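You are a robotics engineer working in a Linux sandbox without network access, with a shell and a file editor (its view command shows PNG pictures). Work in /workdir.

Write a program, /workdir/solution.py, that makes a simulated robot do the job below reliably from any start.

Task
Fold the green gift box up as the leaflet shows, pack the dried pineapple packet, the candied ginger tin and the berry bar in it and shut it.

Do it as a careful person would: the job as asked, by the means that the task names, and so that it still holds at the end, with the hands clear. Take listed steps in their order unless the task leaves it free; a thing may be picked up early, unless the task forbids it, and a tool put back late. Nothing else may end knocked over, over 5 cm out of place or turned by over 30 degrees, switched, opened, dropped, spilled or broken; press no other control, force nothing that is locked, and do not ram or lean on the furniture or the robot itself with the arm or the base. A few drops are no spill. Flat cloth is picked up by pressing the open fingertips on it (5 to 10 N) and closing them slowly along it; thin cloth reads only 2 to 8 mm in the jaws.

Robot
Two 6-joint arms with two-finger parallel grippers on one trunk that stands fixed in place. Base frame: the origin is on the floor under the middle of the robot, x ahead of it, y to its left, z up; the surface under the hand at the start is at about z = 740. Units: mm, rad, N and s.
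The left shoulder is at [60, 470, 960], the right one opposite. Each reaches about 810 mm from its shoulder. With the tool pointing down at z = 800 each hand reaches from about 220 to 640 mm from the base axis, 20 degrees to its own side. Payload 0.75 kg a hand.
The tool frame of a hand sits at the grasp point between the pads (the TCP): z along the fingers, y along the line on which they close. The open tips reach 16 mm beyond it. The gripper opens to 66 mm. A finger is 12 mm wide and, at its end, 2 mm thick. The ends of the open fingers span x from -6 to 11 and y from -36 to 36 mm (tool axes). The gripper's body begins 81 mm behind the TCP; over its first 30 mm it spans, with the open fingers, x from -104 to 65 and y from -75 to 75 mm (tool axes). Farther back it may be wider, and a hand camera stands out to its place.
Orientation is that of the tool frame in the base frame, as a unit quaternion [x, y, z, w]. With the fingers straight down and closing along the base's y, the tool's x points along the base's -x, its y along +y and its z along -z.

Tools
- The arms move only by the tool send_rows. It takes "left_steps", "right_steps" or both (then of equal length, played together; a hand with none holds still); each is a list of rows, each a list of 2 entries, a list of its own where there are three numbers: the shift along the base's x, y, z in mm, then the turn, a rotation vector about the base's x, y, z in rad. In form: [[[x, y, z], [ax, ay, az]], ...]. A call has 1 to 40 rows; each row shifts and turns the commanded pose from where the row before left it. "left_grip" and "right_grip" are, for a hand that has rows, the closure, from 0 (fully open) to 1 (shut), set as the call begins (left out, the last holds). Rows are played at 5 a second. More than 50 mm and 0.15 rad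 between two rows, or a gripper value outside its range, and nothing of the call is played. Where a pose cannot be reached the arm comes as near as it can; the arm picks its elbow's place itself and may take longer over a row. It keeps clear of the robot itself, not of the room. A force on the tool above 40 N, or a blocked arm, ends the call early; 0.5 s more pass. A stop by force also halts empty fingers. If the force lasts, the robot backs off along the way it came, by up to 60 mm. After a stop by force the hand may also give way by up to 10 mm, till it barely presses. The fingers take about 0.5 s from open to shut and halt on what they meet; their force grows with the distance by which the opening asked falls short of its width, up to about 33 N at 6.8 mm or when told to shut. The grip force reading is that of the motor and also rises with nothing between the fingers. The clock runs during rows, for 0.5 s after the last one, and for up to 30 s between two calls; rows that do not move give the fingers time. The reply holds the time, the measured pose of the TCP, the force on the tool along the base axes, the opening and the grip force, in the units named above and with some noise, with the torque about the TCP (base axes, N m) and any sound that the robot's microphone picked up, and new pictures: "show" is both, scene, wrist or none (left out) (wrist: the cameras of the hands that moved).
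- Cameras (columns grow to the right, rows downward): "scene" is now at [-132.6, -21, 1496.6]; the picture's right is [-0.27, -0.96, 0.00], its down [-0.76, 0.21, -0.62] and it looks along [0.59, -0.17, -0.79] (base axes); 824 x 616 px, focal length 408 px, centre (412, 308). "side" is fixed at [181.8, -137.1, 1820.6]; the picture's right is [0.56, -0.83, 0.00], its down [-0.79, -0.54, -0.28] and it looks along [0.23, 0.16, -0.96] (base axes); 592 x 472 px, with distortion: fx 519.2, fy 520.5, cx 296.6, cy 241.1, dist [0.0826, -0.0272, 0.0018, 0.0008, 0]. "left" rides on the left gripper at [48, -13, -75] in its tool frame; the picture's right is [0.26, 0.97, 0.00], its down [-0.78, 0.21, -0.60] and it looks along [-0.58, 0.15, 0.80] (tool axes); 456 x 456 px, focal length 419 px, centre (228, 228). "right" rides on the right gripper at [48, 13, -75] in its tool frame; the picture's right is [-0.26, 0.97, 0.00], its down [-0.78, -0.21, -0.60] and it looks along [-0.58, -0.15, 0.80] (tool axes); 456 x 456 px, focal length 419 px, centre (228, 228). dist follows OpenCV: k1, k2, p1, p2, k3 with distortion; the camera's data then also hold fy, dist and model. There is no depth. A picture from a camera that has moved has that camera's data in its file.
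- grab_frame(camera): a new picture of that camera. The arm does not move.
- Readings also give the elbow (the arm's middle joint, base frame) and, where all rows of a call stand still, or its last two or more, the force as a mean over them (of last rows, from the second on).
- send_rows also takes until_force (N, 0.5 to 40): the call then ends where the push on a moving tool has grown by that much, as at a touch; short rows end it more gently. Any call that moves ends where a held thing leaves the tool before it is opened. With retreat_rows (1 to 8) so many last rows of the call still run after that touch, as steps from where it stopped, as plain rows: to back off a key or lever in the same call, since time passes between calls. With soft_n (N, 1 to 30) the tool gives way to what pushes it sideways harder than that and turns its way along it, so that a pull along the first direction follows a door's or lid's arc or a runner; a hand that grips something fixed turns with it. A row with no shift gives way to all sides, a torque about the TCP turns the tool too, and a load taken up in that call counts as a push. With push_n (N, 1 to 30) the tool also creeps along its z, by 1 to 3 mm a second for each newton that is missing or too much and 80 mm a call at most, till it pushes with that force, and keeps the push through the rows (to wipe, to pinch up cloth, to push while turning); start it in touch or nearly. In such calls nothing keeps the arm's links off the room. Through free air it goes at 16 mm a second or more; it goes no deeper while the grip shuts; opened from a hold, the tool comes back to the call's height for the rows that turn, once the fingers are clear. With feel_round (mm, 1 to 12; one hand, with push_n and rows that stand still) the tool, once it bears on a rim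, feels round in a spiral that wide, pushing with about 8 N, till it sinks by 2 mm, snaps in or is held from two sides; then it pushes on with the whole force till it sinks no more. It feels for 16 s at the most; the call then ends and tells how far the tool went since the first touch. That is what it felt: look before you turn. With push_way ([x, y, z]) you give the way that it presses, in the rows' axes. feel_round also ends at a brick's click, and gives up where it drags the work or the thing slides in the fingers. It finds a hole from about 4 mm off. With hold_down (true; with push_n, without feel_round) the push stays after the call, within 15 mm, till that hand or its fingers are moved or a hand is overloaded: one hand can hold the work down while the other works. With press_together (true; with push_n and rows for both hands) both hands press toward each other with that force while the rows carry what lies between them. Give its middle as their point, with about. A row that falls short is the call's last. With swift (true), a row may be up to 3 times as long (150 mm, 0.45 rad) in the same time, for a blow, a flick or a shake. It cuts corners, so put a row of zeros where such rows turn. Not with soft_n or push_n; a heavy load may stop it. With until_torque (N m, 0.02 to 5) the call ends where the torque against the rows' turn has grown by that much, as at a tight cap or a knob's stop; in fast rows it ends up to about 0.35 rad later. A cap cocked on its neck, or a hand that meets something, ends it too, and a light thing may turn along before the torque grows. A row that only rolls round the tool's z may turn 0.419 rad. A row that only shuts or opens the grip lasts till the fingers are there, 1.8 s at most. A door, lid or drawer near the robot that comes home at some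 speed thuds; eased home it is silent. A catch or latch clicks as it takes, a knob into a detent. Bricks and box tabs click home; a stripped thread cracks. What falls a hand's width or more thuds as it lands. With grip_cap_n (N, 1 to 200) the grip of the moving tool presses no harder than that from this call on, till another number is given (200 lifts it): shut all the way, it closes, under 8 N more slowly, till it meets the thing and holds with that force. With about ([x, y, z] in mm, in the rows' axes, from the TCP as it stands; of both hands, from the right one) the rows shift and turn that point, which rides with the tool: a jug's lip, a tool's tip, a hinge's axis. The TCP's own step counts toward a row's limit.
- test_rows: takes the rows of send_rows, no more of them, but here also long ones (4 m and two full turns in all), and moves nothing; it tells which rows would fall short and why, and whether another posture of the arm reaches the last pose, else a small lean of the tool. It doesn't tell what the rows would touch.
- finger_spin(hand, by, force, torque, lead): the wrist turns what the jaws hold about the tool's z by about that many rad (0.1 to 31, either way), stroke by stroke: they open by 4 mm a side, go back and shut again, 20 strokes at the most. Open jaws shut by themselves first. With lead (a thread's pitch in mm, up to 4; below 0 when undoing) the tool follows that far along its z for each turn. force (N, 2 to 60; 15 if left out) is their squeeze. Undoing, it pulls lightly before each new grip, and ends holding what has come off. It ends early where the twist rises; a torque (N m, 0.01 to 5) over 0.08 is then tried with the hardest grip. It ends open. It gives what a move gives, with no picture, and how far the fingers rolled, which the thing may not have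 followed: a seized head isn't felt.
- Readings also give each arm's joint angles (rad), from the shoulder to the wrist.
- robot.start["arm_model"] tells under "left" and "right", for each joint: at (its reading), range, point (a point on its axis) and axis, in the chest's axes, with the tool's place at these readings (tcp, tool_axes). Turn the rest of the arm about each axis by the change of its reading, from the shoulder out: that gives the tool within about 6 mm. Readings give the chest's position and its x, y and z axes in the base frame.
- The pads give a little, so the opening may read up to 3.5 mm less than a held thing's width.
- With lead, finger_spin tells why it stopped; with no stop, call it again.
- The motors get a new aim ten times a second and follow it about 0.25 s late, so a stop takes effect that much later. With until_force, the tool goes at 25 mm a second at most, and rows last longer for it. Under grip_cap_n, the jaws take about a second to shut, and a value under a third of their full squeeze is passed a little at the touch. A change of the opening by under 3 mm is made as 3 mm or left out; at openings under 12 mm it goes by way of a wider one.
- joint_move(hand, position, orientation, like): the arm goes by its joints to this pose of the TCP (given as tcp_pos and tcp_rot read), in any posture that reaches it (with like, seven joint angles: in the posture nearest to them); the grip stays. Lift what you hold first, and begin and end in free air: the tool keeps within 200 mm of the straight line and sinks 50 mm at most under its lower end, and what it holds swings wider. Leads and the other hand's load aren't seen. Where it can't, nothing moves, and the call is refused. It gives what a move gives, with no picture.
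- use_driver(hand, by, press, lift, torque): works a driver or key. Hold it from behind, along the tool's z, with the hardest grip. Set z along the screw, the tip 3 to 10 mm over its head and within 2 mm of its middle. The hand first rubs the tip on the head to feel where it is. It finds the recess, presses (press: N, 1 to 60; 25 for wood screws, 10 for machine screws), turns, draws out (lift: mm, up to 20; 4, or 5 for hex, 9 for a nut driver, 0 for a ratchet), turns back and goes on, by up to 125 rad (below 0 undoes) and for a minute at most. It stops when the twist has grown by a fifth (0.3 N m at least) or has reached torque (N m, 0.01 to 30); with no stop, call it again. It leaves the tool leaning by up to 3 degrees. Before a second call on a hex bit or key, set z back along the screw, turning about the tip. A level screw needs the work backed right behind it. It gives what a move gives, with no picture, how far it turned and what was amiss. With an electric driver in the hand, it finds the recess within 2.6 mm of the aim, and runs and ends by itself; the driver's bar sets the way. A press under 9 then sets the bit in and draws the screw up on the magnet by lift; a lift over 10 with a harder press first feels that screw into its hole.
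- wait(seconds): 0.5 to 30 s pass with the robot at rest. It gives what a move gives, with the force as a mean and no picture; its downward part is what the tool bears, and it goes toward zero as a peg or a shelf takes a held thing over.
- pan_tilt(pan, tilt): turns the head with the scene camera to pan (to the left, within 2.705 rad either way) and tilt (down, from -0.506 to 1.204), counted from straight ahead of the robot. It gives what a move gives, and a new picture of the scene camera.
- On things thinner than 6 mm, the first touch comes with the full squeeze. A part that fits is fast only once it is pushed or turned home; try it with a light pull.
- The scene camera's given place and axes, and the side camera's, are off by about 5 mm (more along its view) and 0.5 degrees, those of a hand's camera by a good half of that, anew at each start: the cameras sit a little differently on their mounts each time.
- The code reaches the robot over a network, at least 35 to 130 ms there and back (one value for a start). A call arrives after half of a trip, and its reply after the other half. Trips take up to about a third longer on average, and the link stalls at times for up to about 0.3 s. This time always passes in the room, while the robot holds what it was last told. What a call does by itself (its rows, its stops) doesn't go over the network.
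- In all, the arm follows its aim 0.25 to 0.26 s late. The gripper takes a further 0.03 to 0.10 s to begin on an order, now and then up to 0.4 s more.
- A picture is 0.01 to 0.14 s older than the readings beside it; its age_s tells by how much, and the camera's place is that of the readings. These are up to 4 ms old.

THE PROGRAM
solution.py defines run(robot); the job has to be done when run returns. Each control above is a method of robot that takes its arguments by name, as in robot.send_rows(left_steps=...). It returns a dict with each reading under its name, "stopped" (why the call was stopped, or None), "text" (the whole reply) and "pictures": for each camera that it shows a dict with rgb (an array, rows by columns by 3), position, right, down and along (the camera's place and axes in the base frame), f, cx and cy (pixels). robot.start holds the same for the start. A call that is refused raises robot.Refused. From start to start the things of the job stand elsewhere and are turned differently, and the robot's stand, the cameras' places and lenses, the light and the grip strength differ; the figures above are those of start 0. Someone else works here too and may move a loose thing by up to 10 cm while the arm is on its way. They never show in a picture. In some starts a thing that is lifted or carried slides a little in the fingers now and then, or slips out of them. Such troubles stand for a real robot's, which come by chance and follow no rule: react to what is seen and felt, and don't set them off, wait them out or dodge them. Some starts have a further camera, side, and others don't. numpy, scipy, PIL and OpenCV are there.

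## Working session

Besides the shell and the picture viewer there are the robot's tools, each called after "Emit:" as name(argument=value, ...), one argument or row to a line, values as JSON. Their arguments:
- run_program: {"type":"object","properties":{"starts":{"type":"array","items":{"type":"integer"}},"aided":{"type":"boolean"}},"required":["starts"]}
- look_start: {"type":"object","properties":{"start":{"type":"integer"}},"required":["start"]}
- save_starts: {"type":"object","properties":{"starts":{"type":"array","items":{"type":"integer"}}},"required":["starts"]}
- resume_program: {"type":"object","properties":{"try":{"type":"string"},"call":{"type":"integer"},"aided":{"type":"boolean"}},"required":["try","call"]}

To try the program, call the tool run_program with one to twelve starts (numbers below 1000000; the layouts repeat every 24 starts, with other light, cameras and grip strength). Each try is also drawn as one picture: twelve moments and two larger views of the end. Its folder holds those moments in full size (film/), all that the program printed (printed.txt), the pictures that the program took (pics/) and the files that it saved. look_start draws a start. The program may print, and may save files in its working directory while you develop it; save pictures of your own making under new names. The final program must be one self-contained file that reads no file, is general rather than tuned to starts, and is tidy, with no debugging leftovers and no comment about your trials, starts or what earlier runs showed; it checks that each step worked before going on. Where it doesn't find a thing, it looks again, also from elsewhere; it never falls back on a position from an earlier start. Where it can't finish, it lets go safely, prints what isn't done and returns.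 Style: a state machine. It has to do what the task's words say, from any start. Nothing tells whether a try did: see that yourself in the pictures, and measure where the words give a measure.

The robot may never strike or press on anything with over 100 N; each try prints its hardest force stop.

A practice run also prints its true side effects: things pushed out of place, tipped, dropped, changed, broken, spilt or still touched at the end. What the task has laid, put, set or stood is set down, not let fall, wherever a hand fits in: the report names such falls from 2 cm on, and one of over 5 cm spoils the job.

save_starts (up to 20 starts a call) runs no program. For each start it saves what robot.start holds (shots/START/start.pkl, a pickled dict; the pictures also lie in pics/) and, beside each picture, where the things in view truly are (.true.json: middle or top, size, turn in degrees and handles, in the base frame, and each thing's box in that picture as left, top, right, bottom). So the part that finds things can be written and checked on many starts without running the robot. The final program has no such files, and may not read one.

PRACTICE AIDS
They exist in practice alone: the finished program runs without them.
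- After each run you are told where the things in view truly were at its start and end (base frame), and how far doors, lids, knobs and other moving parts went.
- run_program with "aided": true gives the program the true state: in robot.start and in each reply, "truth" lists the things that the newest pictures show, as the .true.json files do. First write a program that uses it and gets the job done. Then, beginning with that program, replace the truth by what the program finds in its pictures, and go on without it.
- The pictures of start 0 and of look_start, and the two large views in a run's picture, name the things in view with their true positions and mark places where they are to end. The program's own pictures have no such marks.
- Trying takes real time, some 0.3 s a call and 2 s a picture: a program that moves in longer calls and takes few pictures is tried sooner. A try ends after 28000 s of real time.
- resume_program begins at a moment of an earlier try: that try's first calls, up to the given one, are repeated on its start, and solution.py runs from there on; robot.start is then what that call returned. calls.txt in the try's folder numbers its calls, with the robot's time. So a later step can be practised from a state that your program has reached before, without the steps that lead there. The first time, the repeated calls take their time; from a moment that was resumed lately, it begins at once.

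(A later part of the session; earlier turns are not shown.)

```bash
cd /workdir; cat src/42_look.py src/43_touch.py src/90_exp.py
```

```text
# ---------------------------------------------------------------- looking

GOOD_SCORE = 0.53


class Observer(Planner):
    """Calibrates the arms and keeps track of the box and the goods."""

    def __init__(self, robot):
        super().__init__(robot)
        self.locked = set()  # the side walls whose tabs are home
        self.views = []      # those that the map of the bench is made of
        self.found = None    # the places in which the blank and the goods were first found
        self.seen_box = self.seen_scene = self.seen_after = None  # at the last look: box, scene, the reply before it

    def scene(self):
        return View(self.robot.grab_frame(camera="scene")["pictures"]["scene"])

    def hand_view(self, name, picture=None):
        picture = picture or self.robot.grab_frame(camera=name)["pictures"][name]
        return View(picture, self.arms[name].camera(picture))

    def turn_head(self, x, y):
        self.note(self.robot.pan_tilt(pan=float(np.arctan2(y, x + 150)), tilt=float(np.arctan2(750, np.hypot(x + 140, y)))))
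        return View(self.reply["pictures"]["scene"])

    def view_from(self, name, target, eyes):
        """Take a hand's camera to the first of the eye points that it can reach, and look at the target."""
        arm, points = self.arms[name], self.obstacles(name)
        at, axes = arm.camera_in_tool()
        for eye in eyes:
            turns = [tool_frame(target - eye, (1, 0.01, 0)) @ rz(roll * DEG) @ axes.T for roll in range(0, 360, 15)]
            goals = [q for q in (arm.solve(eye - R @ at, R, 0.1) for R in turns) if q is not None]
            for q in sorted(goals, key=lambda q: np.linalg.norm((q - self.parked(name)) / JOINT_STEP)):
                if self.room(name, q, OPEN, points) > 30:
                    self.travel(name, q, OPEN, rest=2, show="wrist")
                    return self.hand_view(name, self.reply["pictures"][name])
        raise Failed(f"the {name} camera finds no place from which to see {np.round(target)}")

    def view_from_above(self, name, spot, turn=0.0):
        """A steep view of a spot on the table; turn shifts the eye round it."""
        target = np.r_[spot[:2], TABLE + 20]
        home = rz(turn) @ unit((SHOULDER[name] - target) * (1, 1, 0))
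        return self.view_from(name, target, [target + UP * height + rz(aside) @ home * back for back in (40, 110, 190, 280)
                                             for height in (290, 370) for aside in (0, 0.7, -0.7)])

    def map_bench(self, views):
        """Add views to the map of what stands on the table."""
        self.views += views
        self.bench = Bench(self.views, *self.found)

    def telling_poses(self, name, seed):
        """Joint angles from which pictures of the flat blank tell most about an arm's errors."""
        arm, points, rng = self.arms[name], self.obstacles(name), np.random.default_rng(seed)
        at, axes = arm.camera_in_tool()
        options = []
        for _ in range(12000):
            R = rot(np.r_[rng.normal(0, 0.35, 2) - (0.25 * arm.side, 0), 0]) @ rz(rng.uniform(-1.6, 1.6)) @ DOWN
            target = self.box.point(rng.uniform(-90, 90), rng.uniform(-30, 100))
            p = target - (R @ axes)[:, 2] * rng.uniform(210, 560) - R @ at
            q = arm.solve(p, R, 0.12) if (R @ axes)[2, 2] < -0.55 and 230 < p[0] < 540 and p[2] > TABLE + 110 else None
            if q is not None and abs(q[3]) < 1.4 and abs(q[5]) < 2.4 and self.room(name, q, OPEN, points) > 55:
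                options.append((q, information(arm, q, target)))
            if len(options) == 250:
                break
        known, chosen = np.eye(len(arm.error)), []
        while options and len(chosen) < 8:
            q, gain = options.pop(int(np.argmax([np.linalg.slogdet(known + gain)[1] for _, gain in options])))
            known, chosen = known + gain, chosen + [q]
        return chosen

    def calibrate_arm(self, name):
        """Calibrate an arm on the flat blank. Gives the views that were taken meanwhile."""
        arm = self.arms[name]
        for seed in range(3):
            poses, pictures, scenes = self.telling_poses(name, seed), [], []
            while poses:
                q = poses.pop(int(np.argmin([abs((q - arm.goal) / JOINT_STEP).max() for q in poses])))
                self.travel(name, q, OPEN, margin=45, rest=2, show="wrist")
                pictures.append(self.reply["pictures"][name])
                scenes += [self.scene()] if len(poses) in (1, 4) else []
            self.park(name)
            before = self.box.place
            self.see_blank()
            if np.linalg.norm(self.box.point(0, 200) - Box(before).point(0, 200)) < 2 and calibrate(arm, pictures, before):
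                return scenes + [self.hand_view(name, picture) for picture in pictures]
        raise Failed(f"the {name} arm's pictures do not agree")

    def see_blank(self):
        """Find the flat blank with the scene camera. Gives the view."""
        for aside in (0, 120, -120):
            view = self.turn_head(430, -50 + aside)
            place = find_blank(view)
            if place is not None:
                self.box = self.seen_box = Box(place)
                self.seen_scene = view
                return view
        raise Failed("the flat box is nowhere to be seen")

    def hand_sight(self, name, view):
        p, R = self.arms[name].pose()
        finger = FINGER_SURFACE[:56] + (0, self.arms[name].gap / 2, 0)
        return Sight(view, [p + finger * (1, side, 1) @ R.T for side in (1, -1)])

    def look(self):
        """Measure the box from the head and from both hands, nearer by if need be. Gives the angles of its creases."""
        if self.reply is self.seen_after:
            return self.box.angles
        self.park(*HANDS)
        for name in HANDS:
            self.travel(name, self.parked(name), OPEN, rest=3)
        scene = self.scene()
        sights = [Sight(scene)] + [self.hand_sight(name, self.hand_view(name)) for name in HANDS]
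        fixed = {f"{name} {part}": 90 for name in self.locked for part in ("top", "inner", "front ear", "back ear")}
        guesses = [self.box.bent(fixed), self.seen_box.bent(fixed)]
        for shift, turn, nearer in ((84, 24, ()), (264, 176, ()), (84, 48, HANDS)):
            for name in nearer:
                sights.append(self.hand_sight(name, self.view_from_above(name, guesses[0].place)))
                self.park(name)
            box = BoxFinder(sights, guesses, fixed).find(shift, turn)
            agreement = [sight.agreement(Shape(box)) for sight in sights]
            trace("  agreement", np.array(agreement))
            if np.median(agreement) > 0.78:
                self.box = self.seen_box = box.bent({"floor": 0})
                self.seen_scene, self.seen_after = scene, self.reply
                return self.box.angles
            guesses = [guess.moved(box.place) for guess in guesses] if turn > 90 else guesses
        raise Failed("the box cannot be made out")

    def confirm_box(self):
        """Make sure that the box has not been moved since the last look: card and table have not changed places."""
        views = self.scene(), self.seen_scene
        if min(cv2.erode(a.card_mask() & b.wood_mask(), np.ones((5, 5))).sum() for a, b in (views, views[::-1])) > 25:
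            raise Failed("the box has been moved")

    def see_good(self, name):
        """Find one of the goods on the table from close by: where it was last, else where it may be, else anywhere."""
        self.park(RIGHT)
        for spot in self.spots_for(name):
            try:
                score, place = find_good(self.view_from_above(LEFT, spot), name, spot, 150)
                if score > GOOD_SCORE - 0.1 and np.linalg.norm(place[:2] - spot[:2]) > 40:
                    score, place = find_good(self.view_from_above(LEFT, place), name, place, 30)
            except Failed:
                continue
            if score > GOOD_SCORE:
                self.goods[name] = place
                self.unsure.discard(name)
                return place
        raise Failed(f"the {name} is nowhere to be seen")

    def find_unsure(self):
        for name in sorted(self.unsure):
            self.see_good(name)

    def spots_for(self, name):
        if name in self.goods:
            yield self.goods[name]
        self.park(LEFT)
        yield find_good(self.scene(), name, (450, 50), 330)[1]
        for x, y in itertools.product((320, 520), (100, 280, -80)):
            yield vec(x, y)


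# ---------------------------------------------------------------- touching the card

SLIDING_FRICTION = 0.3


def unloaded(poses):
    return [(tip, R, ZERO) for tip, R in poses]


def backed(pose, length):
    """The pose drawn back along the fingers."""
    return pose[0] - pose[1][:, 2] * length, pose[1]


class Toucher(Observer):
    """Holds down, drags and pinches."""

    def swept(self, name, poses, gap):
        """Points on a hand on its way through the poses."""
        goals = self.joints(name, poses)
        if goals is None:
            raise Failed(f"the {name} arm cannot follow a stroke to {np.round(poses[-1][0])}")
        return np.vstack([self.arms[name].surface(q, gap) for q in goals[::1 + len(goals) // 6] + goals[-1:]])

    def pressing_poses(self, name, paths, points, hands=np.zeros((0, 3))):
        """Poses in which the shut fingertips follow one of the paths, as steep and as far from everything as can be."""
        arm, best = self.arms[name], (-99, None)
        for rank, path in enumerate(paths):
            home = np.arctan2(*(SHOULDER[name] - path[0])[1::-1]) / DEG
            for elevation, aside, roll in itertools.product((82, 70, 60, 51, 43), range(-75, 76, 15), (0, 90, -90)):
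                cost = 0.25 * (90 - elevation) + 0.03 * abs(aside) + 3 * rank
                if 50 - cost < best[0]:
                    continue
                R = Box((0, 0, 0)).tool(home + aside, elevation, roll)
                poses = [(point + UP * tip_drop(R, 0), R) for point in path]
                goals = self.joints(name, [(poses[0][0] + 22 * UP, R)] + poses + [(poses[-1][0] + 22 * UP, R)])
                if goals is None:
                    continue
                room = 25
                for q in goals[1:-1][::1 + len(path) // 4] + goals[-2:-1]:
                    room = min(room, *arm.clearance(q, 0, points), min(arm.clearance(q, 0, hands)) - 14,
                               arm.headroom(q), (q[2] - 0.5) * 120, (q[4] - 0.15) * 120, (2.9 - abs(q[5])) * 60)
                if room > 4 and 2 * room - cost > best[0]:
                    best = 2 * room - cost, poses
        return best[1]

    def press_on(self, name, pose, force):
        tip, R = pose
        self.reach(name, tip + 22 * UP, R, 0)
        self.confirm_box()
        self.stroke(name, [(tip + UP * height, R, -UP * force * share)
                           for height, share in ((12, 0), (5, 0), (2, 0), (0, 0), (0, 0.3), (0, 0.6), (0, 1))])

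    def hold_down(self, name, spots, force, shapes, hands):
        """Press the card on the table at one of the spots, clear of the shapes it takes and of the other hand's way."""
        points = np.vstack([shape.raised() for shape in shapes[::1 + len(shapes) // 10] + shapes[-1:]] + [self.things()])
        poses = self.pressing_poses(name, [[self.box.point(x, y, CARD / 2)] for x, y in spots], points, hands)
        if poses is None:
            raise Failed(f"the {name} hand finds no room to hold the card down")
        self.press_on(name, poses[0], force)

    def lift_off(self, name, height=22):
        """End a push and raise the fingertips."""
        tip, R = self.now(name)
        sideways = self.arms[name].load * (1, 1, 0)
        self.stroke(name, [(tip, R, sideways), (tip + UP * height / 2, R, sideways), (tip + UP * height, R, ZERO)])

    def drag(self, poses, force):
        """Press with one or both hands and take what is under the fingertips along their poses."""
        goals, loads = {}, {}
        for name, own in poses.items():
            self.press_on(name, own[0], force)
            ways = np.gradient([tip for tip, _ in own], axis=0)
            ways /= np.linalg.norm(ways, axis=1, keepdims=True) + 0.2
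            goals[name], loads[name] = self.joints(name, own), list(force * (SLIDING_FRICTION * ways - UP))
        self.play(goals, loads=loads, rest=2)
        for name in poses:
            trace("drag", name, self.arms[name].tip() - self.now(name)[0], self.arms[name].force)
        for name, own in poses.items():
            tip, R = np.r_[self.arms[name].tip()[:2], own[-1][0][2]], own[-1][1]
            self.stroke(name, [(tip, R, -UP * force), (tip, R, ZERO), (tip + 10 * UP, R, ZERO), (tip + 22 * UP, R, ZERO)])

    def take(self, name, pose, approach, thickness=CARD, gap=24):
        """Come along the fingers to the pose and shut the jaws on the card there."""
        self.reach(name, *backed(pose, approach), gap)
        self.confirm_box()
        self.slide(name, pose[0], step=8)
        self.settle(name)
        self.grip(name, 0)
        trace("  take", name, self.arms[name].gap)
        if not max(0.35, thickness - 3.5) < self.arms[name].gap < thickness + 3:
            raise Failed(f"the {name} jaws missed the card")

    def leave(self, name, back=34, gap=22):
        """Open the jaws and draw them back."""
        self.stroke(name, unloaded([self.now(name)]))
        self.grip(name, gap, grip_cap_n=200)
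        self.slide(name, backed(self.now(name), back)[0])

    def best_pinch(self, name, panel, pinches, shapes, hands=np.zeros((0, 3))):
        """The pinch with which a hand follows a panel through the shapes with the most room."""
        arm, things, best = self.arms[name], self.things(), (0, None)
        for pinch in pinches:
            poses = [shape.pinch(panel, *pinch) for shape in shapes]
            goals = self.joints(name, [backed(poses[0], 30)] + poses + [backed(poses[-1], 34)])
            if goals is None:
                continue
            room = 40
            for q, shape in list(zip(goals, shapes[:1] + shapes + shapes[-1:]))[::2]:
                room = min(room, min(arm.clearance(q, 10, hands)) - 12, min(arm.clearance(q, 10, things)),
                           arm.clearance(q, 10, shape.surface())[0], arm.headroom(q) + 10,
                           (q[2] - 0.5) * 100, (q[4] - 0.2) * 150)
            if room > best[0]:
                best = room, pinch
        trace("  pinch", name, panel, best)
        if best[1] is None:
            raise Failed(f"the {name} hand finds no way to take the {panel}")
        return best[1]

    def follow(self, name, panel, pinch, shapes, load=ZERO):
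        """Take a pinched panel through the shapes."""
        self.stroke(name, [(*shape.pinch(panel, *pinch), load) for shape in shapes])
        self.box = shapes[-1]

    def track(self, name, steps, most=9):
        """Move through the steps one by one, making up for the give of the arm; the other hand keeps its push."""
        lead = miss = ZERO
        hold = *self.now(OTHER[name]), self.arms[OTHER[name]].load
        for tip, R, load in steps:
            lead = np.clip(lead + 0.7 * miss, -most, most)
            try:
                self.stroke(name, [(tip + lead, R, load)], rest=2)
            except Stopped:
                self.stroke(OTHER[name], [hold])
            miss = tip - self.arms[name].tip()
        if np.linalg.norm(miss) > most:
            raise Failed(f"the {name} hand is held up")

    def dwell(self, seconds=5):
        """Give a crease time to set."""
        self.note(self.robot.wait(seconds=seconds))


# ---- experiment helpers
import traceback, os
TRUE={'front wall':'front','back wall':'back','lid':'lid','tuck flap':'tuck'}
SHORT={'front':'F','back':'B','lid':'Lid','tuck':'Tk'}
for s_ in HANDS:
    for a_,b_,c_ in (('front ear','front ear','FE'),('back ear','back ear','BE'),('outer wall','outer','O'),('wall top','top','T'),('inner wall','inner','I'),('lid wing','wing','W')):
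        TRUE[s_+' '+a_]=s_+' '+b_;SHORT[s_+' '+b_]=s_[0]+c_
def angle_text(A,m=1.5): return ' '.join('%s=%.0f'%(SHORT[n],A[n]) for n in CREASES if abs(A.get(n,0))>m)
def truth_text(r):
    T=r.get('truth',[])
    return ' '.join(['~%d,%d,%d/%d/%d'%(*t['centre'],t['yaw'],t['tilt']) for t in T if t['name']=='green gift box']+[angle_text({TRUE[t['name'][15:]]:t['now'] for t in T if t['name'].startswith('green gift box') and 'now' in t})])
def good_name(n): return next((g for g,k in ((PACKET,'pineapple'),(TIN,'ginger'),(BAR,'berry')) if k in n),None)
class Spy:
    def __init__(s,robot): s.robot=robot; s.start=robot.start; s.Refused=robot.Refused; s.n=0; s.last=robot.start; s.keys=set(robot.start)|{'left_mean force','right_mean force'}; s.true={t['name']:t for t in robot.start.get('truth',[])}; s.job=None
    def __getattr__(s,name):
        f=getattr(s.robot,name)
        def call(**k):
            r=f(**k); s.last=r; s.n+=1
            for t in r.get('truth',[]): s.true[t['name']]=t
            for line in r['text'].split('\n'):
                if line.split(':')[0] not in s.keys and 'joints allow' not in line and 'stops so far' not in line and name!='grab_frame': trace('   TEXT',s.n,line[:160])
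            if name=='send_rows' and s.job is not None:
                j=s.job
                for h in HANDS:
                    if h+'_steps' in k:
                        a=j.arms[h];a.read(r);B=(lambda p:np.round(j.box.local(p)+(0,0,CARD/2),1)) if j.box is not None else np.round
                        print(s.n,[f.name for f in traceback.extract_stack()[:-1] if f.name not in('send','play','stroke','go','call','wrapped','run','exp','<module>')][-3:],h[0],B(a.tip(a.goal)),'is',B(a.tip()),'gap',a.gap,'F',np.round(rz(-j.box.place[2])@a.force) if j.box is not None else '',truth_text(r),file=j.detail,flush=True)
            return r
        return call
STEPS='scoop_wing raise_wing crease_front raise_back raise_front shift_by_front fold_ear crease_side fold_side press_side shift_by_wall pack reseat raise_lid fold_wing fold_tuck shut_lid press_lid drag_blank make_room draw_nearer free_hands calibrate_arm'.split()
def logged(n):
    def wrapped(s,*a,**k):
        if n!='make_room': trace('STEP',n,*[x for x in a if isinstance(x,str)],'call',s.robot.n)
        s.step=n+' '+' '.join(x for x in a if isinstance(x,str));s.stale=True
        try: return getattr(super(Lab,s),n)(*a,**k)
        except Failed as e:
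            trace('FAILED',e,[f.name for f in traceback.extract_tb(e.__traceback__)][1:]);s.fails+=1
            if s.fails>s.max_fails: raise KeyboardInterrupt
            raise
        except Exception as e:
            trace('BUG',repr(e),[(f.name,f.lineno) for f in traceback.extract_tb(e.__traceback__)]);raise KeyboardInterrupt
    return wrapped
class Lab(Job):
    max_fails=3;until=None;use_truth=True
    def __init__(s,robot):
        _OUT[0]=open('out.txt','w');s.detail=open('detail.txt','w'); super().__init__(Spy(robot)); s.robot.job=s; s.shots=[];s.pics={}; s.gauge=None; s.step='';s.stale=True;s.fails=0;s.k=0
    def play(s,goals,gaps=None,*a,**k):
        if s.box is not None:
            for h,g in goals.items():
                o=s.arms[OTHER[h]];A=s.arms[h];gap=(gaps or {}).get(h,A.gap);os_=o.surface();th=s.things()
                w={'hands':min(min(A.clearance(q,gap,os_)) for q in g[::2]),'fixed':min(A.headroom(q) for q in g),'things':min(A.clearance(q,gap,th)[0] for q in g[::2])}
                w={n:round(x) for n,x in w.items() if x<5}
                if w: trace('   NEAR',s.robot.n+1,h,w)
        super().play(goals,gaps,*a,**k)
    def true_place(s):
        t=s.robot.true['green gift box'];return vec(t['centre'][0],t['centre'][1],t['yaw']*DEG)
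    def true_box(s):
        return Box(s.true_place()+s.gauge,{TRUE[n[15:]]:t['now'] for n,t in s.robot.true.items() if n.startswith('green gift box') and 'now' in t})
    def true_goods(s):
        return {good_name(n):np.r_[np.array(t['centre'][:2])+s.gauge[:2],t['centre'][2],t.get('yaw',0),t.get('tilt',0)] for n,t in s.robot.true.items() if good_name(n) and 'centre' in t}
    def see_blank(s):
        v=super().see_blank()
        if 'green gift box' in s.robot.true:
            s.gauge=s.box.place-s.true_place();s.gauge[2]=wrap(s.gauge[2]);trace('blank',s.box.place[:2],round(s.box.place[2]/DEG,1),'gauge',s.gauge[:2],round(s.gauge[2]/DEG,1))
        return v
    def align(s):
        if s.box is not None and s.bench is not None: s.keep()
        return super().align()
    def see_good(s,name):
        p=super().see_good(name);trace('  good',name,p[:2],round(p[2]/DEG),'true',s.true_goods().get(name) if s.gauge is not None else '');return p
    def record(s,kind,pics,guess,before):
        s.shots.append(dict(kind=kind,step=s.step,n=s.robot.n,pics={c:pics[c] for c in ('scene',LEFT,RIGHT) if c in pics},true=dict(s.robot.true),gauge=s.gauge,guess=(guess.place,guess.angles),before=(before.place,before.angles),locked=set(s.locked),fit=(s.box.place,s.box.angles),arms={h:dict(a.__dict__) for h,a in s.arms.items()},goods=dict(s.goods),packed=dict(s.packed)))
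    def look(s):
        if s.reply is s.seen_after: return s.box.angles
        guess,before=s.box,s.seen_box;s.pics={}
        try: super().look()
        finally: s.record('look',s.pics,guess,before);s.pics={}
        extra=''
        if 'truth' in s.robot.last:
            t=s.true_box();A=lambda b:{n:b.angles[n]+b.angles[PANELS[n][0]] if 'inner' in n else b.angles[n] for n in CREASES if 'top' not in n}
            big={n:A(s.box)[n]-A(t)[n] for n in A(t)};d=s.box.place-t.place
            if np.hypot(*d[:2])>2.5 or abs(wrap(d[2]))>1.5*DEG or max(map(abs,big.values()))>5: extra='ERR %.1f %.1f %.1f '%(*d[:2],wrap(d[2])/DEG)+angle_text(big,4)
        trace('LOOK',s.box.place[:2].round(),round(s.box.place[2]/DEG),angle_text(s.box.angles,4),extra,*['%s:%s'%(g[:3],np.round(np.r_[to_local(p[:2],s.box.place),p[2:]])) for g,p in s.true_goods().items() if g in s.packed])
        s.keep()
        if s.until and s.until(s): raise KeyboardInterrupt
        return s.box.angles
    def map_bench(s,views):
        if s.found is not None: super().map_bench(views)
    def scene(s):
        v=super().scene();s.pics['scene']=v.picture;return v
    def hand_view(s,name,picture=None):
        v=super().hand_view(name,picture);s.pics.setdefault(name,v.picture);return v
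    def keep(s):
        d={k:v for k,v in s.__dict__.items() if k in('goods','packed','gauge','locked','clicks','unsure')}
        pickle.dump(dict(d=d,arms={h:dict(a.__dict__) for h,a in s.arms.items()},box=(s.box.place,s.box.angles),n=s.robot.n,true=s.robot.true),open('state_%d.pkl'%s.robot.n,'wb'))
        if not os.path.exists('bench.pkl'): pickle.dump(s.bench.__dict__,open('bench.pkl','wb'));trace('holder',s.bench.holder,'true',[t['centre'] for n,t in s.robot.true.items() if 'basil' in n])
    def load(s,run,n):
        d=pickle.load(open('/workdir/runs/%s/state_%d.pkl'%(run,n),'rb'));s.__dict__.update(d['d']);s.box=s.seen_box=Box(*d['box']);s.seen_scene=s.scene();s.seen_after=s.reply;s.robot.n=d['n'];s.robot.true=d['true'];s.stale=False
        s.bench=Bench.__new__(Bench);s.bench.__dict__.update(pickle.load(open('/workdir/runs/%s/bench.pkl'%run,'rb')))
        for h in HANDS: s.arms[h].__dict__.update(d['arms'][h])
    def run_from(s,state):
        s.survey=state;s.run()
    def snap(s,tag,cams=('scene',)):
        for c in cams:
            p=s.robot.grab_frame(camera=c)['pictures'][c];im=p['rgb'][...,::-1]
            if c in('scene','side'):
                u,v=np.int32(View(p).project(s.box.point(0,30,30)));im=cv2.copyMakeBorder(im,200,200,200,200,0)[v+200-114:v+200+114,u+200-114:u+200+114];im=cv2.resize(im,None,fx=2,fy=2,interpolation=cv2.INTER_CUBIC)
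            cv2.imwrite('s%02d_%s.png'%(s.k,tag),cv2.convertScaleAbs(im,alpha=1.35));s.k+=1
for n_ in STEPS: setattr(Lab,n_,logged(n_))
def run(robot):
    if 'left' not in robot.start.get('pictures',{}) or 'right' not in robot.start['pictures']:
        st=pickle.load(open('/workdir/shots/12/start.pkl','rb'));robot.start.update({k:v for k,v in st.items() if k not in robot.start or k=='pictures'})
    s=Lab(robot);t0=time.time()
    try: exp(s)
    except (Exception,KeyboardInterrupt):
        e=sys.exc_info();trace('ABORT',repr(e[1])[:200],[(f.name,f.lineno) for f in traceback.extract_tb(e[2])][1:] if e[0] is not KeyboardInterrupt else '')
    trace('END calls',s.robot.n,'real',round(time.time()-t0),'cpu',round(time.process_time()))
    pickle.dump(s.shots,open('shots.pkl','wb'))
```

```bash
cd /workdir; cat src/10_geom.py src/20_arm.py src/35_box.py
```

```text
import collections
import contextlib
import functools
import itertools

import numpy as np
import cv2
from scipy.ndimage import map_coordinates
from scipy.optimize import least_squares
from scipy.spatial import ConvexHull, cKDTree
from scipy.spatial.distance import cdist
from scipy.spatial.transform import Rotation

DEG = np.pi / 180
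TABLE = 740.0
HANDS = LEFT, RIGHT = "left", "right"
OTHER = {LEFT: RIGHT, RIGHT: LEFT}
SIGN = {LEFT: -1, RIGHT: 1}  # of the box's x on that side
UP = np.array([0.0, 0.0, 1.0])
ZERO = np.zeros(3)
DOWN = np.diag([-1.0, 1.0, -1.0])


class Failed(Exception):
    """A step of the job that cannot be completed."""


class Stopped(Failed):
    """A move that ended early."""


# ---------------------------------------------------------------- geometry

def vec(*values):
    return np.array(values, float)


def unit(v):
    v = np.asarray(v, float)
    return v / np.linalg.norm(v)


def rot(v):
    return cv2.Rodrigues(np.asarray(v, float))[0]


def rotvec(R):
    return Rotation.from_matrix(R).as_rotvec()


def rx(a):
    c, s = np.cos(a), np.sin(a)
    return np.array([[1, 0, 0], [0, c, -s], [0, s, c]])


def ry(a):
    c, s = np.cos(a), np.sin(a)
    return np.array([[c, 0, s], [0, 1, 0], [-s, 0, c]])


def rz(a):
    c, s = np.cos(a), np.sin(a)
    return np.array([[c, -s, 0], [s, c, 0], [0, 0, 1]])


def wrap(a):
    return (a + np.pi) % (2 * np.pi) - np.pi


def tool_frame(along, closing):
    """Tool axes with the fingers along one direction and the jaws closing near another."""
    z = unit(along)
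    y = unit(np.asarray(closing, float) - z * np.dot(closing, z))
    return np.column_stack([np.cross(y, z), y, z])


# ---------------------------------------------------------------- the arms

SHOULDER = {"left": vec(60, 470, 960), "right": vec(60, -470, 960)}
JOINT_LOW = vec(-3.05, -1.81, 0.035, -3.05, -1.83, -3.05)
JOINT_HIGH = vec(3.05, 1.221, 3.10, 3.05, 2.199, 3.05)
UPPER_ARM, FOREARM, HAND_LENGTH = vec(59.55, 0, 300), 300.0, 199.7
JOINT_STIFFNESS = vec(65, 300, 200, 17, 100, 10) * 1000  # N mm / rad
TIP = vec(2.8, 0, 16.2)  # middle of the finger ends in the tool frame
OPEN = 66.0


def forward(hand, q, joints=False):
    """Nominal tool pose; with joints, also a point on each joint axis and the axes."""
    R0 = rz(q[0])
    R1 = R0 @ ry(q[1])
    R2 = R1 @ ry(q[2])
    R3 = R2 @ rz(q[3])
    R = R3 @ ry(q[4]) @ rz(q[5])
    shoulder = SHOULDER[hand]
    elbow = shoulder + R1 @ UPPER_ARM
    wrist = elbow + FOREARM * R2[:, 2]
    p = wrist + HAND_LENGTH * R[:, 2]
    if not joints:
        return p, R
    return (p, R, np.array([shoulder, shoulder, elbow, elbow, wrist, wrist]),
            np.array([[0, 0, 1], R0[:, 1], R0[:, 1], R2[:, 2], R3[:, 1], R[:, 2]]))


def inverse(hand, p, R):
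    """Nominal joint angles with the elbow up, or None beyond the arm's reach."""
    w = p - HAND_LENGTH * R[:, 2] - SHOULDER[hand]
    upper, crank = np.linalg.norm(UPPER_ARM), np.arctan2(UPPER_ARM[0], UPPER_ARM[2])
    c = (w @ w - upper ** 2 - FOREARM ** 2) / (2 * upper * FOREARM)
    if abs(c) > 1:
        return None
    bend = np.arccos(c)
    q0 = np.arctan2(w[1], w[0])
    q1 = np.arctan2(np.hypot(w[0], w[1]), w[2]) - np.arctan2(FOREARM * np.sin(bend), upper + FOREARM * c) - crank
    M = (rz(q0) @ ry(q1 + bend + crank)).T @ R
    return vec(q0, q1, bend + crank, np.arctan2(M[1, 2], M[0, 2]),
               np.arccos(np.clip(M[2, 2], -1, 1)), np.arctan2(M[2, 1], -M[2, 0]))


def jacobian(hand, q):
    p, _, points, axes = forward(hand, q, True)
    return np.cross(axes, p - points).T


def finger_corners(gap, side):
    """Corners of one wedge-shaped finger in the tool frame."""
    corners = [(x, y, 16.3) for x in (-2.2, 7.9) for y in (0.1, 1.75)]
    corners += [(x, y, -40) for x in (-20.7, 19.1) for y in (5.2, 26.8)]
    return (np.array(corners) + (0, gap / 2, 0)) * (1, side, 1)


def block_surface(low, high, step=10.0):
    """Points all over the faces of a block."""
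    axes = [np.linspace(a, b, 2 + int((b - a) / step)) for a, b in zip(low, high)]
    grid = np.stack(np.meshgrid(*axes), -1).reshape(-1, 3)
    return grid[((grid == low) | (grid == high)).any(1)]


# The hand as blocks in the tool frame: rail, motor, long bracket, camera. A finger is a wedge.
HAND_BLOCKS = np.array([[(-35, -75, -111), (25, 75, -81)], [(-28, -32, -215), (28, 32, -111)],
                        [(-104, -23, -128), (-35, 23, -81)], [(25, -30, -111), (65, 30, -78)]], float)
HAND_SURFACE = np.vstack([block_surface(*block) for block in HAND_BLOCKS])
FINGER_SURFACE = np.vstack([finger_corners(0, 1)[:4] * (1 - t) + finger_corners(0, 1)[4:] * t
                            for t in np.linspace(0, 1.7, 18)])
FINGER_FACES = np.unique(ConvexHull(FINGER_SURFACE).equations.round(3), axis=0)
FOREARM_RADIUS = 33.0


def at_tip(tip, R):
    """The tool pose that has the finger ends at this point."""
    return tip - R @ TIP, R


def tip_drop(R, gap):
    """How far the lowest corner of the fingers lies under the middle of their ends."""
    corners = np.vstack([finger_corners(gap, side)[:4] for side in (1, -1)]) - TIP
    return -(corners @ R[2]).min()


def picture_pose(picture):
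    axes = np.column_stack([picture["right"], picture["down"], picture["along"]])
    return np.array(picture["position"], float), Rotation.from_matrix(axes).as_matrix()


class Arm:
    """One arm: its calibration, its latest reading and the slack of its joints."""

    # joint zeros (rad), base shift (mm), base tilt (rad), camera shift (mm), camera turn (rad)
    ERROR_SIZE = np.r_[vec(2, 1, 1, 4, 1.5, 2) * DEG, 9, 9, 1.5, 0.4 * DEG, 0.4 * DEG, 3, 3, 3, [0.8 * DEG] * 3]

    def __init__(self, name, start):
        self.name = name
        self.side = 1 if name == "left" else -1
        self.error = np.zeros(17)
        self.read(start)
        p, R = forward(name, self.q)
        c, C = picture_pose(start["pictures"][name])
        self.camera_at, self.camera_axes = R.T @ (c - p), R.T @ C
        self.command = self.q.copy()   # joint angles of the commanded pose
        self.goal = self.q.copy()      # where that command is meant to bring the joints
        self.load = np.zeros(3)        # the force with which the fingertips are meant to push there
        self.strained = self.q.copy()  # the goal plus the give of the joints under that force
        self.way = np.ones(6)          # the way each joint last turned
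        self.trim = np.zeros(6)
        self.carried = None            # points on what the jaws hold, in the tool frame

    def read(self, reply):
        p = np.array(reply[self.name + "_tcp_pos"], float)
        q = inverse(self.name, p, Rotation.from_quat(reply[self.name + "_tcp_rot"]).as_matrix())
        if q is None:
            flip = np.where([1, 0, 0, 1, 0, 1], -self.side, 1)
            q = np.array(reply[self.name + "_joint angles"])[[0, 1, 3, 4, 5, 6]] * flip
        self.q = q
        self.gap = reply[self.name + "_finger_gap"]
        self.force = np.array(reply[self.name + "_ft_force"], float)

    def pose(self, q=None, error=None):
        """True pose of the tool at the given joint readings."""
        e = self.error if error is None else error
        p, R = forward(self.name, (self.q if q is None else q) + e[:6])
        tilt = rot((e[9], e[10], 0))
        return SHOULDER[self.name] + tilt @ (p - SHOULDER[self.name]) + e[6:9], tilt @ R

    def tip(self, q=None):
        p, R = self.pose(q)
        return p + R @ TIP

    def camera_in_tool(self, error=None):
        e = self.error if error is None else error
        return self.camera_at + e[11:14], self.camera_axes @ rot(e[14:17])

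    def camera(self, picture, error=None):
        """True pose of the hand camera when it took the picture."""
        c, C = picture_pose(picture)
        R = C @ self.camera_axes.T
        q = inverse(self.name, c - R @ self.camera_at, R)
        p, R = self.pose(q, error)
        at, axes = self.camera_in_tool(error)
        return p + R @ at, R @ axes

    def solve(self, p, R, margin=0.045):
        """Joint readings at which the tool truly has this pose, or None."""
        e = self.error
        tilt = rot((e[9], e[10], 0))
        q = inverse(self.name, SHOULDER[self.name] + tilt.T @ (p - e[6:9] - SHOULDER[self.name]), tilt.T @ R)
        if q is None:
            return None
        q = q - e[:6]
        upper = JOINT_HIGH - margin * vec(1, 0.2, 1, 1, 1, 1)
        if np.any(q < JOINT_LOW + margin) or np.any(q > upper) or q[2] < 0.5 or q[4] < 0.2:
            return None
        return q

    def forearm(self, q):
        _, _, points, _ = forward(self.name, q, True)
        return points[2] + self.error[6:9], points[4] + self.error[6:9]

    def surface(self, q=None, gap=None):
        """Points on the hand and forearm at q, or else at the goal."""
        q = self.goal if q is None else q
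        p, R = self.pose(q)
        finger = FINGER_SURFACE + (0, (self.gap if gap is None else gap) / 2, 0)
        elbow, wrist = self.forearm(q)
        across = tool_frame(wrist - elbow, (0.1, 0.1, 1))
        ring = FOREARM_RADIUS * np.array([across @ rz(a)[:, 0] for a in np.arange(12) * np.pi / 6])
        return np.vstack([np.vstack([HAND_SURFACE, finger, finger * (1, -1, 1)]) @ R.T + p]
                         + [elbow + (wrist - elbow) * t + ring for t in np.linspace(0, 1.1, 18)])

    def clearance(self, q, gap, points):
        """How far the hand with the forearm, and how far the fingers, stay from the points; exact up to 60 mm."""
        p, R = self.pose(q)
        local = (points - p) @ R
        local = np.vstack([local[(abs(local - (-20, 0, -100)) < (145, 135, 175)).all(1)], (0, 0, 77)])
        body = np.maximum(np.maximum(HAND_BLOCKS[:, None, 0] - local, local - HAND_BLOCKS[:, None, 1]), 0)
        elbow, wrist = self.forearm(q)
        high = np.vstack([points[points[:, 2] > min(elbow[2], wrist[2]) - FOREARM_RADIUS - 60], (0, 0, 0)])
        along = np.clip((high - elbow) @ (wrist - elbow) / FOREARM ** 2, 0, 1)
        forearm = np.linalg.norm(high - elbow - np.outer(along, wrist - elbow), axis=1).min() - FOREARM_RADIUS
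        local[:, 1] = abs(local[:, 1]) - gap / 2
        return (min(np.sqrt((body ** 2).sum(2).min()), forearm),
                (local @ FINGER_FACES[:, :3].T + FINGER_FACES[:, 3]).max(1).min())

    def headroom(self, q):
        """How far the hand's body stays from the table and from the robot's own platform."""
        p, R = self.pose(q)
        body = HAND_SURFACE @ R.T + p
        nominal = np.vstack([body, p + R @ TIP]) - self.error[6:9]
        beside = np.maximum(nominal[:, 0] - 165, nominal[:, 2] - 842) - 22 * np.r_[HAND_SURFACE[:, 0] < -60, 0]
        return min(body[:, 2].min() - TABLE, beside.min())

    def pushing(self, q, force):
        """Joint goal with which the fingertips, held at q, push with this force."""
        _, R, points, axes = forward(self.name, q, True)
        return q + np.cross(axes, points[4] + R @ (TIP + (0, 0, HAND_LENGTH)) - points) @ force / JOINT_STIFFNESS

    def slack(self, q):
        """Middle and half width of the band of commands that leave the joints at q."""
        _, R, points, axes = forward(self.name, q, True)
        masses = ((0.8, 0.3 * points[1] + 0.7 * points[2]), (0.73, 0.4 * points[2] + 0.6 * points[4]),
                  (0.77, points[4] + 108 * R[:, 2] - 17 * R[:, 0]))
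        shoulder, elbow = (abs(sum(m * np.cross(at - points[j], (0, 0, -0.00981)) @ axes[j]
                                   for m, at in masses[j - 1:])) for j in (1, 2))
        return (vec(0, -0.145 * shoulder, -0.14 * elbow, 0, 0, 0) * DEG,
                vec(0.08, 0.103 * shoulder, 0.11 * elbow, 0.14, 0.16, 0.12) * DEG)

    def aim(self, q, load=(0, 0, 0)):
        """The command that takes the joints from the last goal on to q, pushing with the load."""
        self.load = np.array(load, float)
        strained = self.pushing(q, self.load)
        moving = abs(strained - self.strained) > 0.02 * DEG
        self.way = np.where(moving, np.sign(strained - self.strained), self.way)
        self.goal, self.strained = q, np.where(moving, strained, self.strained)
        middle, half = self.slack(q)
        return strained + middle + self.trim + self.way * half

    def forget(self):
        """After a stop the command is the measured pose, as near as the last reading tells it."""
        self.command, self.goal, self.strained = self.q.copy(), self.q.copy(), self.q.copy()
        self.load = np.zeros(3)


class Mover:
    """Moves both arms along true poses and keeps their readings."""

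    def __init__(self, robot):
        self.robot = robot
        self.arms = {name: Arm(name, robot.start) for name in HANDS}
        self.reply = robot.start
        self.clicks = 0

    def note(self, reply):
        self.reply = reply
        self.clicks += "click" in reply["text"]
        for arm in self.arms.values():
            arm.read(reply)
        return reply

    def synchronise(self, name):
        """Give the arm an absolute command that keeps it where it is, so that rows start from a known one."""
        arm = self.arms[name]
        arm.forget()
        command = arm.aim(arm.q.copy())
        p, R = forward(name, command)
        try:
            self.note(self.robot.joint_move(hand=name, position=p.tolist(),
                                            orientation=Rotation.from_matrix(R).as_quat().tolist()))
            arm.command = command
        except self.robot.Refused:
            pass

    def line(self, name, poses, step=25.0, turn=0.1):
        """Joint goals along straight lines through the poses."""
        arm = self.arms[name]
        p0, R0 = arm.pose(arm.goal)
        goals = []
        for p, R in poses:
            w = rotvec(R @ R0.T)
            n = int(np.ceil(max(np.linalg.norm(p - p0) / step, np.linalg.norm(w) / turn, 1e-6)))
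            goals += [arm.solve(p0 + (p - p0) * t, rot(w * t) @ R0) for t in np.arange(1, n + 1) / n]
            p0, R0 = p, R
        if any(q is None for q in goals) or abs(np.diff([arm.goal] + goals, axis=0)).max() > 1:
            raise Failed(f"the {name} arm cannot follow a way to {np.round(poses[-1][0])}")
        return goals

    def play(self, goals, gaps=None, rest=1, loads=None, **options):
        """Run lists of joint goals, one per hand, side by side; loads lists the push at each goal."""
        count = max(len(g) for g in goals.values())
        commands = {}
        for name, own in goals.items():
            arm = self.arms[name]
            pushes = (loads or {}).get(name, [arm.load] * len(own))
            commands[name] = [arm.command] + [arm.aim(q, push) for q, push in zip(own, pushes)]
            commands[name] += [commands[name][-1]] * (count - len(own))
        self.send(commands, gaps, rest, **options)

    def send(self, commands, gaps=None, rest=1, pace=48.0, **options):
        """Turn lists of joint commands into rows no longer than pace, and send them."""
        rows = {name: [] for name in commands}
        poses = {name: [forward(name, q) for q in own] for name, own in commands.items()}
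        for k in range(1, len(next(iter(poses.values())))):
            moves = {name: (own[k][0] - own[k - 1][0], rotvec(own[k][1] @ own[k - 1][1].T))
                     for name, own in poses.items()}
            n = 1 + int(max(max(np.linalg.norm(d) / pace, np.linalg.norm(w) / 0.145) for d, w in moves.values()))
            for name, (d, w) in moves.items():
                rows[name] += [[(d / n).tolist(), (w / n).tolist()]] * n
        for name in rows:
            rows[name] += [[[0, 0, 0], [0, 0, 0]]] * rest
            self.arms[name].command = commands[name][-1]
        for first in range(0, len(next(iter(rows.values()))), 40):
            call = {name + "_steps": own[first:first + 40] for name, own in rows.items()}
            for name, gap in (gaps or {}).items():
                call[name + "_grip"] = float(np.clip(1 - gap / OPEN, 0, 1))
            try:
                reply = self.note(self.robot.send_rows(**call, **options))
                reason = reply["stopped"] or "out of reach" * ("out of reach" in reply["text"])
            except self.robot.Refused as refusal:
                reason = f"refused, {refusal}"
            if reason:
                for name in HANDS:
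                    self.synchronise(name)
                raise Stopped(f"a move fell short: {reason}")

    def go(self, name, *poses, gap=None, step=25.0, turn=0.1, **options):
        self.play({name: self.line(name, poses, step, turn)}, None if gap is None else {name: gap}, **options)

    def grip(self, name, gap, rest=4, **options):
        self.send({name: [self.arms[name].command]}, {name: gap}, rest, **options)

    def settle(self, name, tolerance=1.0):
        """In free air, trim the command until the fingertips truly are at the goal. A stretched arm is left be."""
        arm = self.arms[name]
        for allowed in tolerance * vec(1, 1.3, 1.7) + np.interp(arm.goal[2], (0.6, 0.9), (2, 0)):
            if np.linalg.norm(arm.tip() - arm.tip(arm.goal)) < allowed:
                break
            miss = arm.goal - arm.q
            miss[abs(miss) * np.maximum(np.linalg.norm(jacobian(name, arm.q), axis=0), 60) < 0.3] = 0
            way = np.where(miss == 0, arm.way, np.sign(miss))
            arm.trim += miss * np.where(way == arm.way, 0.9, 0.5)
            arm.way = way
            self.send({name: [arm.command, arm.aim(arm.goal)]}, rest=2)

# ---------------------------------------------------------------- the box as hinged panels

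def mirrored(half):
    return np.vstack([half, (np.array(half) * (-1, 1))[::-1]])


def make_panels():
    """For each panel: its parent, a point on its crease, the way from the crease to its free edge, its outline."""
    front = [(0.1, -90.2), (5.9, -92), (9.3, -95.4), (11.2, -101), (83.5, -101), (83.5, -50.6)]
    tuck = [(73.3, 200.7), (73.2, 224.3), (71.4, 231.8), (66.9, 238.4), (60.6, 242.9), (52.9, 245)]
    ear = np.array([(83, 52), (125.1, 52), (130.2, 57.4), (130.2, 83.5), (105.4, 98), (83, 99.6)])
    wing = [(76.5, 101.6), (90.6, 107.1), (100.6, 115.8), (111.2, 130.4), (119.2, 145.2), (119.2, 181.2), (76.5, 196.2)]
    panels = {"floor": (None, (0, 50.6), (0, 1), mirrored([(85.2, -50.6), (85.2, 50.6)])),
              "front": ("floor", (0, -50.6), (0, -1), mirrored(front)),
              "back": ("floor", (0, 50.6), (0, 1), mirrored([(83.5, 50.6), (83.5, 101.4)])),
              "lid": ("back", (0, 101.4), (0, 1), mirrored([(77, 101.4), (77, 200.7)])),
              "tuck": ("lid", (0, 200.7), (0, 1), mirrored(tuck))}
    for side, s in (("left", -1), ("right", 1)):
        for name, parent, x, outline in (
                ("front ear", "front", 83, ear * (1, -1)), ("back ear", "back", 83, ear), ("wing", "lid", 76.5, wing),
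                ("outer", "floor", 85.2, [(85.2, -52), (135.8, -52), (135.8, 52), (85.2, 52)]),
                ("top", side + " outer", 135.8, [(135.8, -49), (140.9, -48.7), (140.9, 48.7), (135.8, 49)]),
                ("inner", side + " top", 140.9, [(140.9, -48.7), (189, -45.8), (189, 45.8), (140.9, 48.7)])):
            panels[f"{side} {name}"] = (parent, (s * x, 0), (s, 0), np.array(outline) * (s, 1))
    return panels


PANELS = make_panels()
CREASES = [name for name in PANELS if name != "floor"]


def spread_over(outline, step=7.0):
    """Points all over a flat outline."""
    grid = np.mgrid[-200:200:step, -110:250:step].reshape(2, -1).T
    inside = [point for point in grid if cv2.pointPolygonTest(np.float32(outline), tuple(point), False) > 0]
    return np.vstack(inside + [along_polygon(outline, step / 2)[0]])


PANEL_POINTS = {name: spread_over(panel[3]) for name, panel in PANELS.items()}


class Box:
    """The box's place (x, y, yaw) on the table and the angles of its creases in degrees."""

    def __init__(self, place, angles=None, pivot=None):
        self.place = np.array(place, float)
        self.angles = {name: 0.0 for name in PANELS} | (angles or {})
        self.pivot = pivot  # the panel that lies on the table if the floor does not
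        self.frames = {}

    def bent(self, changes, pivot=None):
        return Box(self.place, self.angles | changes, pivot)

    def moved(self, place):
        return Box(place, self.angles)

    def bending(self, *keys, step=7):
        """The shapes on the way from this one through keys of crease angles."""
        shapes = [self]
        for key in keys:
            last = shapes[-1]
            count = 1 + int(max(abs(angle - last.angles[name]) for name, angle in key.items()) / step)
            shapes += [last.bent({name: last.angles[name] + (angle - last.angles[name]) * t for name, angle in key.items()},
                                 self.pivot) for t in np.arange(1, count + 1) / count]
        return shapes

    def sliding(self, place):
        """The box at places on the way to another one."""
        change = np.r_[place[:2] - self.place[:2], wrap(place[2] - self.place[2])]
        count = 2 + int(max(np.linalg.norm(change[:2]) / 8, abs(change[2]) / 0.06))
        return [self.moved(self.place + change * t) for t in np.linspace(0, 1, count)]

    def frame(self, panel="floor"):
        """Turn and shift that take a panel's points from the flat blank to where they are now."""
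        if panel not in self.frames:
            if panel == "floor":
                R, p = rz(self.place[2]), np.r_[self.place[:2], TABLE + CARD / 2]
                hinged, angle = self.pivot or "floor", -self.angles[self.pivot or "floor"]
            else:
                (R, p), hinged, angle = self.frame(PANELS[panel][0]), panel, self.angles[panel]
            _, crease, outward, _ = PANELS[hinged]
            fold, pivot = rot(vec(outward[1], -outward[0], 0) * angle * DEG), vec(*crease, 0)
            self.frames[panel] = R @ fold, p + R @ (pivot - fold @ pivot)
        return self.frames[panel]

    def point(self, x, y, z=0.0, panel="floor"):
        """Base-frame place of a point of a panel; z counts from the middle of the card toward its inner face."""
        R, p = self.frame(panel)
        return p + R @ vec(x, y, z)

    def way(self, x, y, z=0.0, panel="floor"):
        return self.frame(panel)[0] @ vec(x, y, z)

    def local(self, point):
        R, p = self.frame()
        return (point - p) @ R

    def outline(self, panel):
        R, p = self.frame(panel)
        return p + PANELS[panel][3] @ R[:, :2].T

    def surface(self, panels=PANELS):
        frames = {name: self.frame(name) for name in panels}
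        return np.vstack([p + PANEL_POINTS[name] @ R[:, :2].T for name, (R, p) in frames.items()])

    def raised(self):
        """Points on the card that stands off the table."""
        points = self.surface()
        return points[points[:, 2] > TABLE + 6]

    def pinch(self, panel, x, y, axis, depth, flip):
        """Pose (tip, axes) of jaws on a panel: the fingers point along the axis, and end this deep beyond (x, y)."""
        R = tool_frame(self.way(*axis, 0, panel), flip * self.way(0, 0, 1, panel))
        return self.point(x, y, 0, panel) + R[:, 2] * depth, R

    def tool(self, azimuth, elevation, roll=0):
        """Tool axes for a hand that leans toward an azimuth of the box; all in degrees.

        At roll 0 the jaws close level and the side of the hand with the long bracket is uppermost."""
        return rz(self.place[2] + azimuth * DEG) @ ry((270 - elevation) * DEG) @ rz(np.pi + roll * DEG)
```

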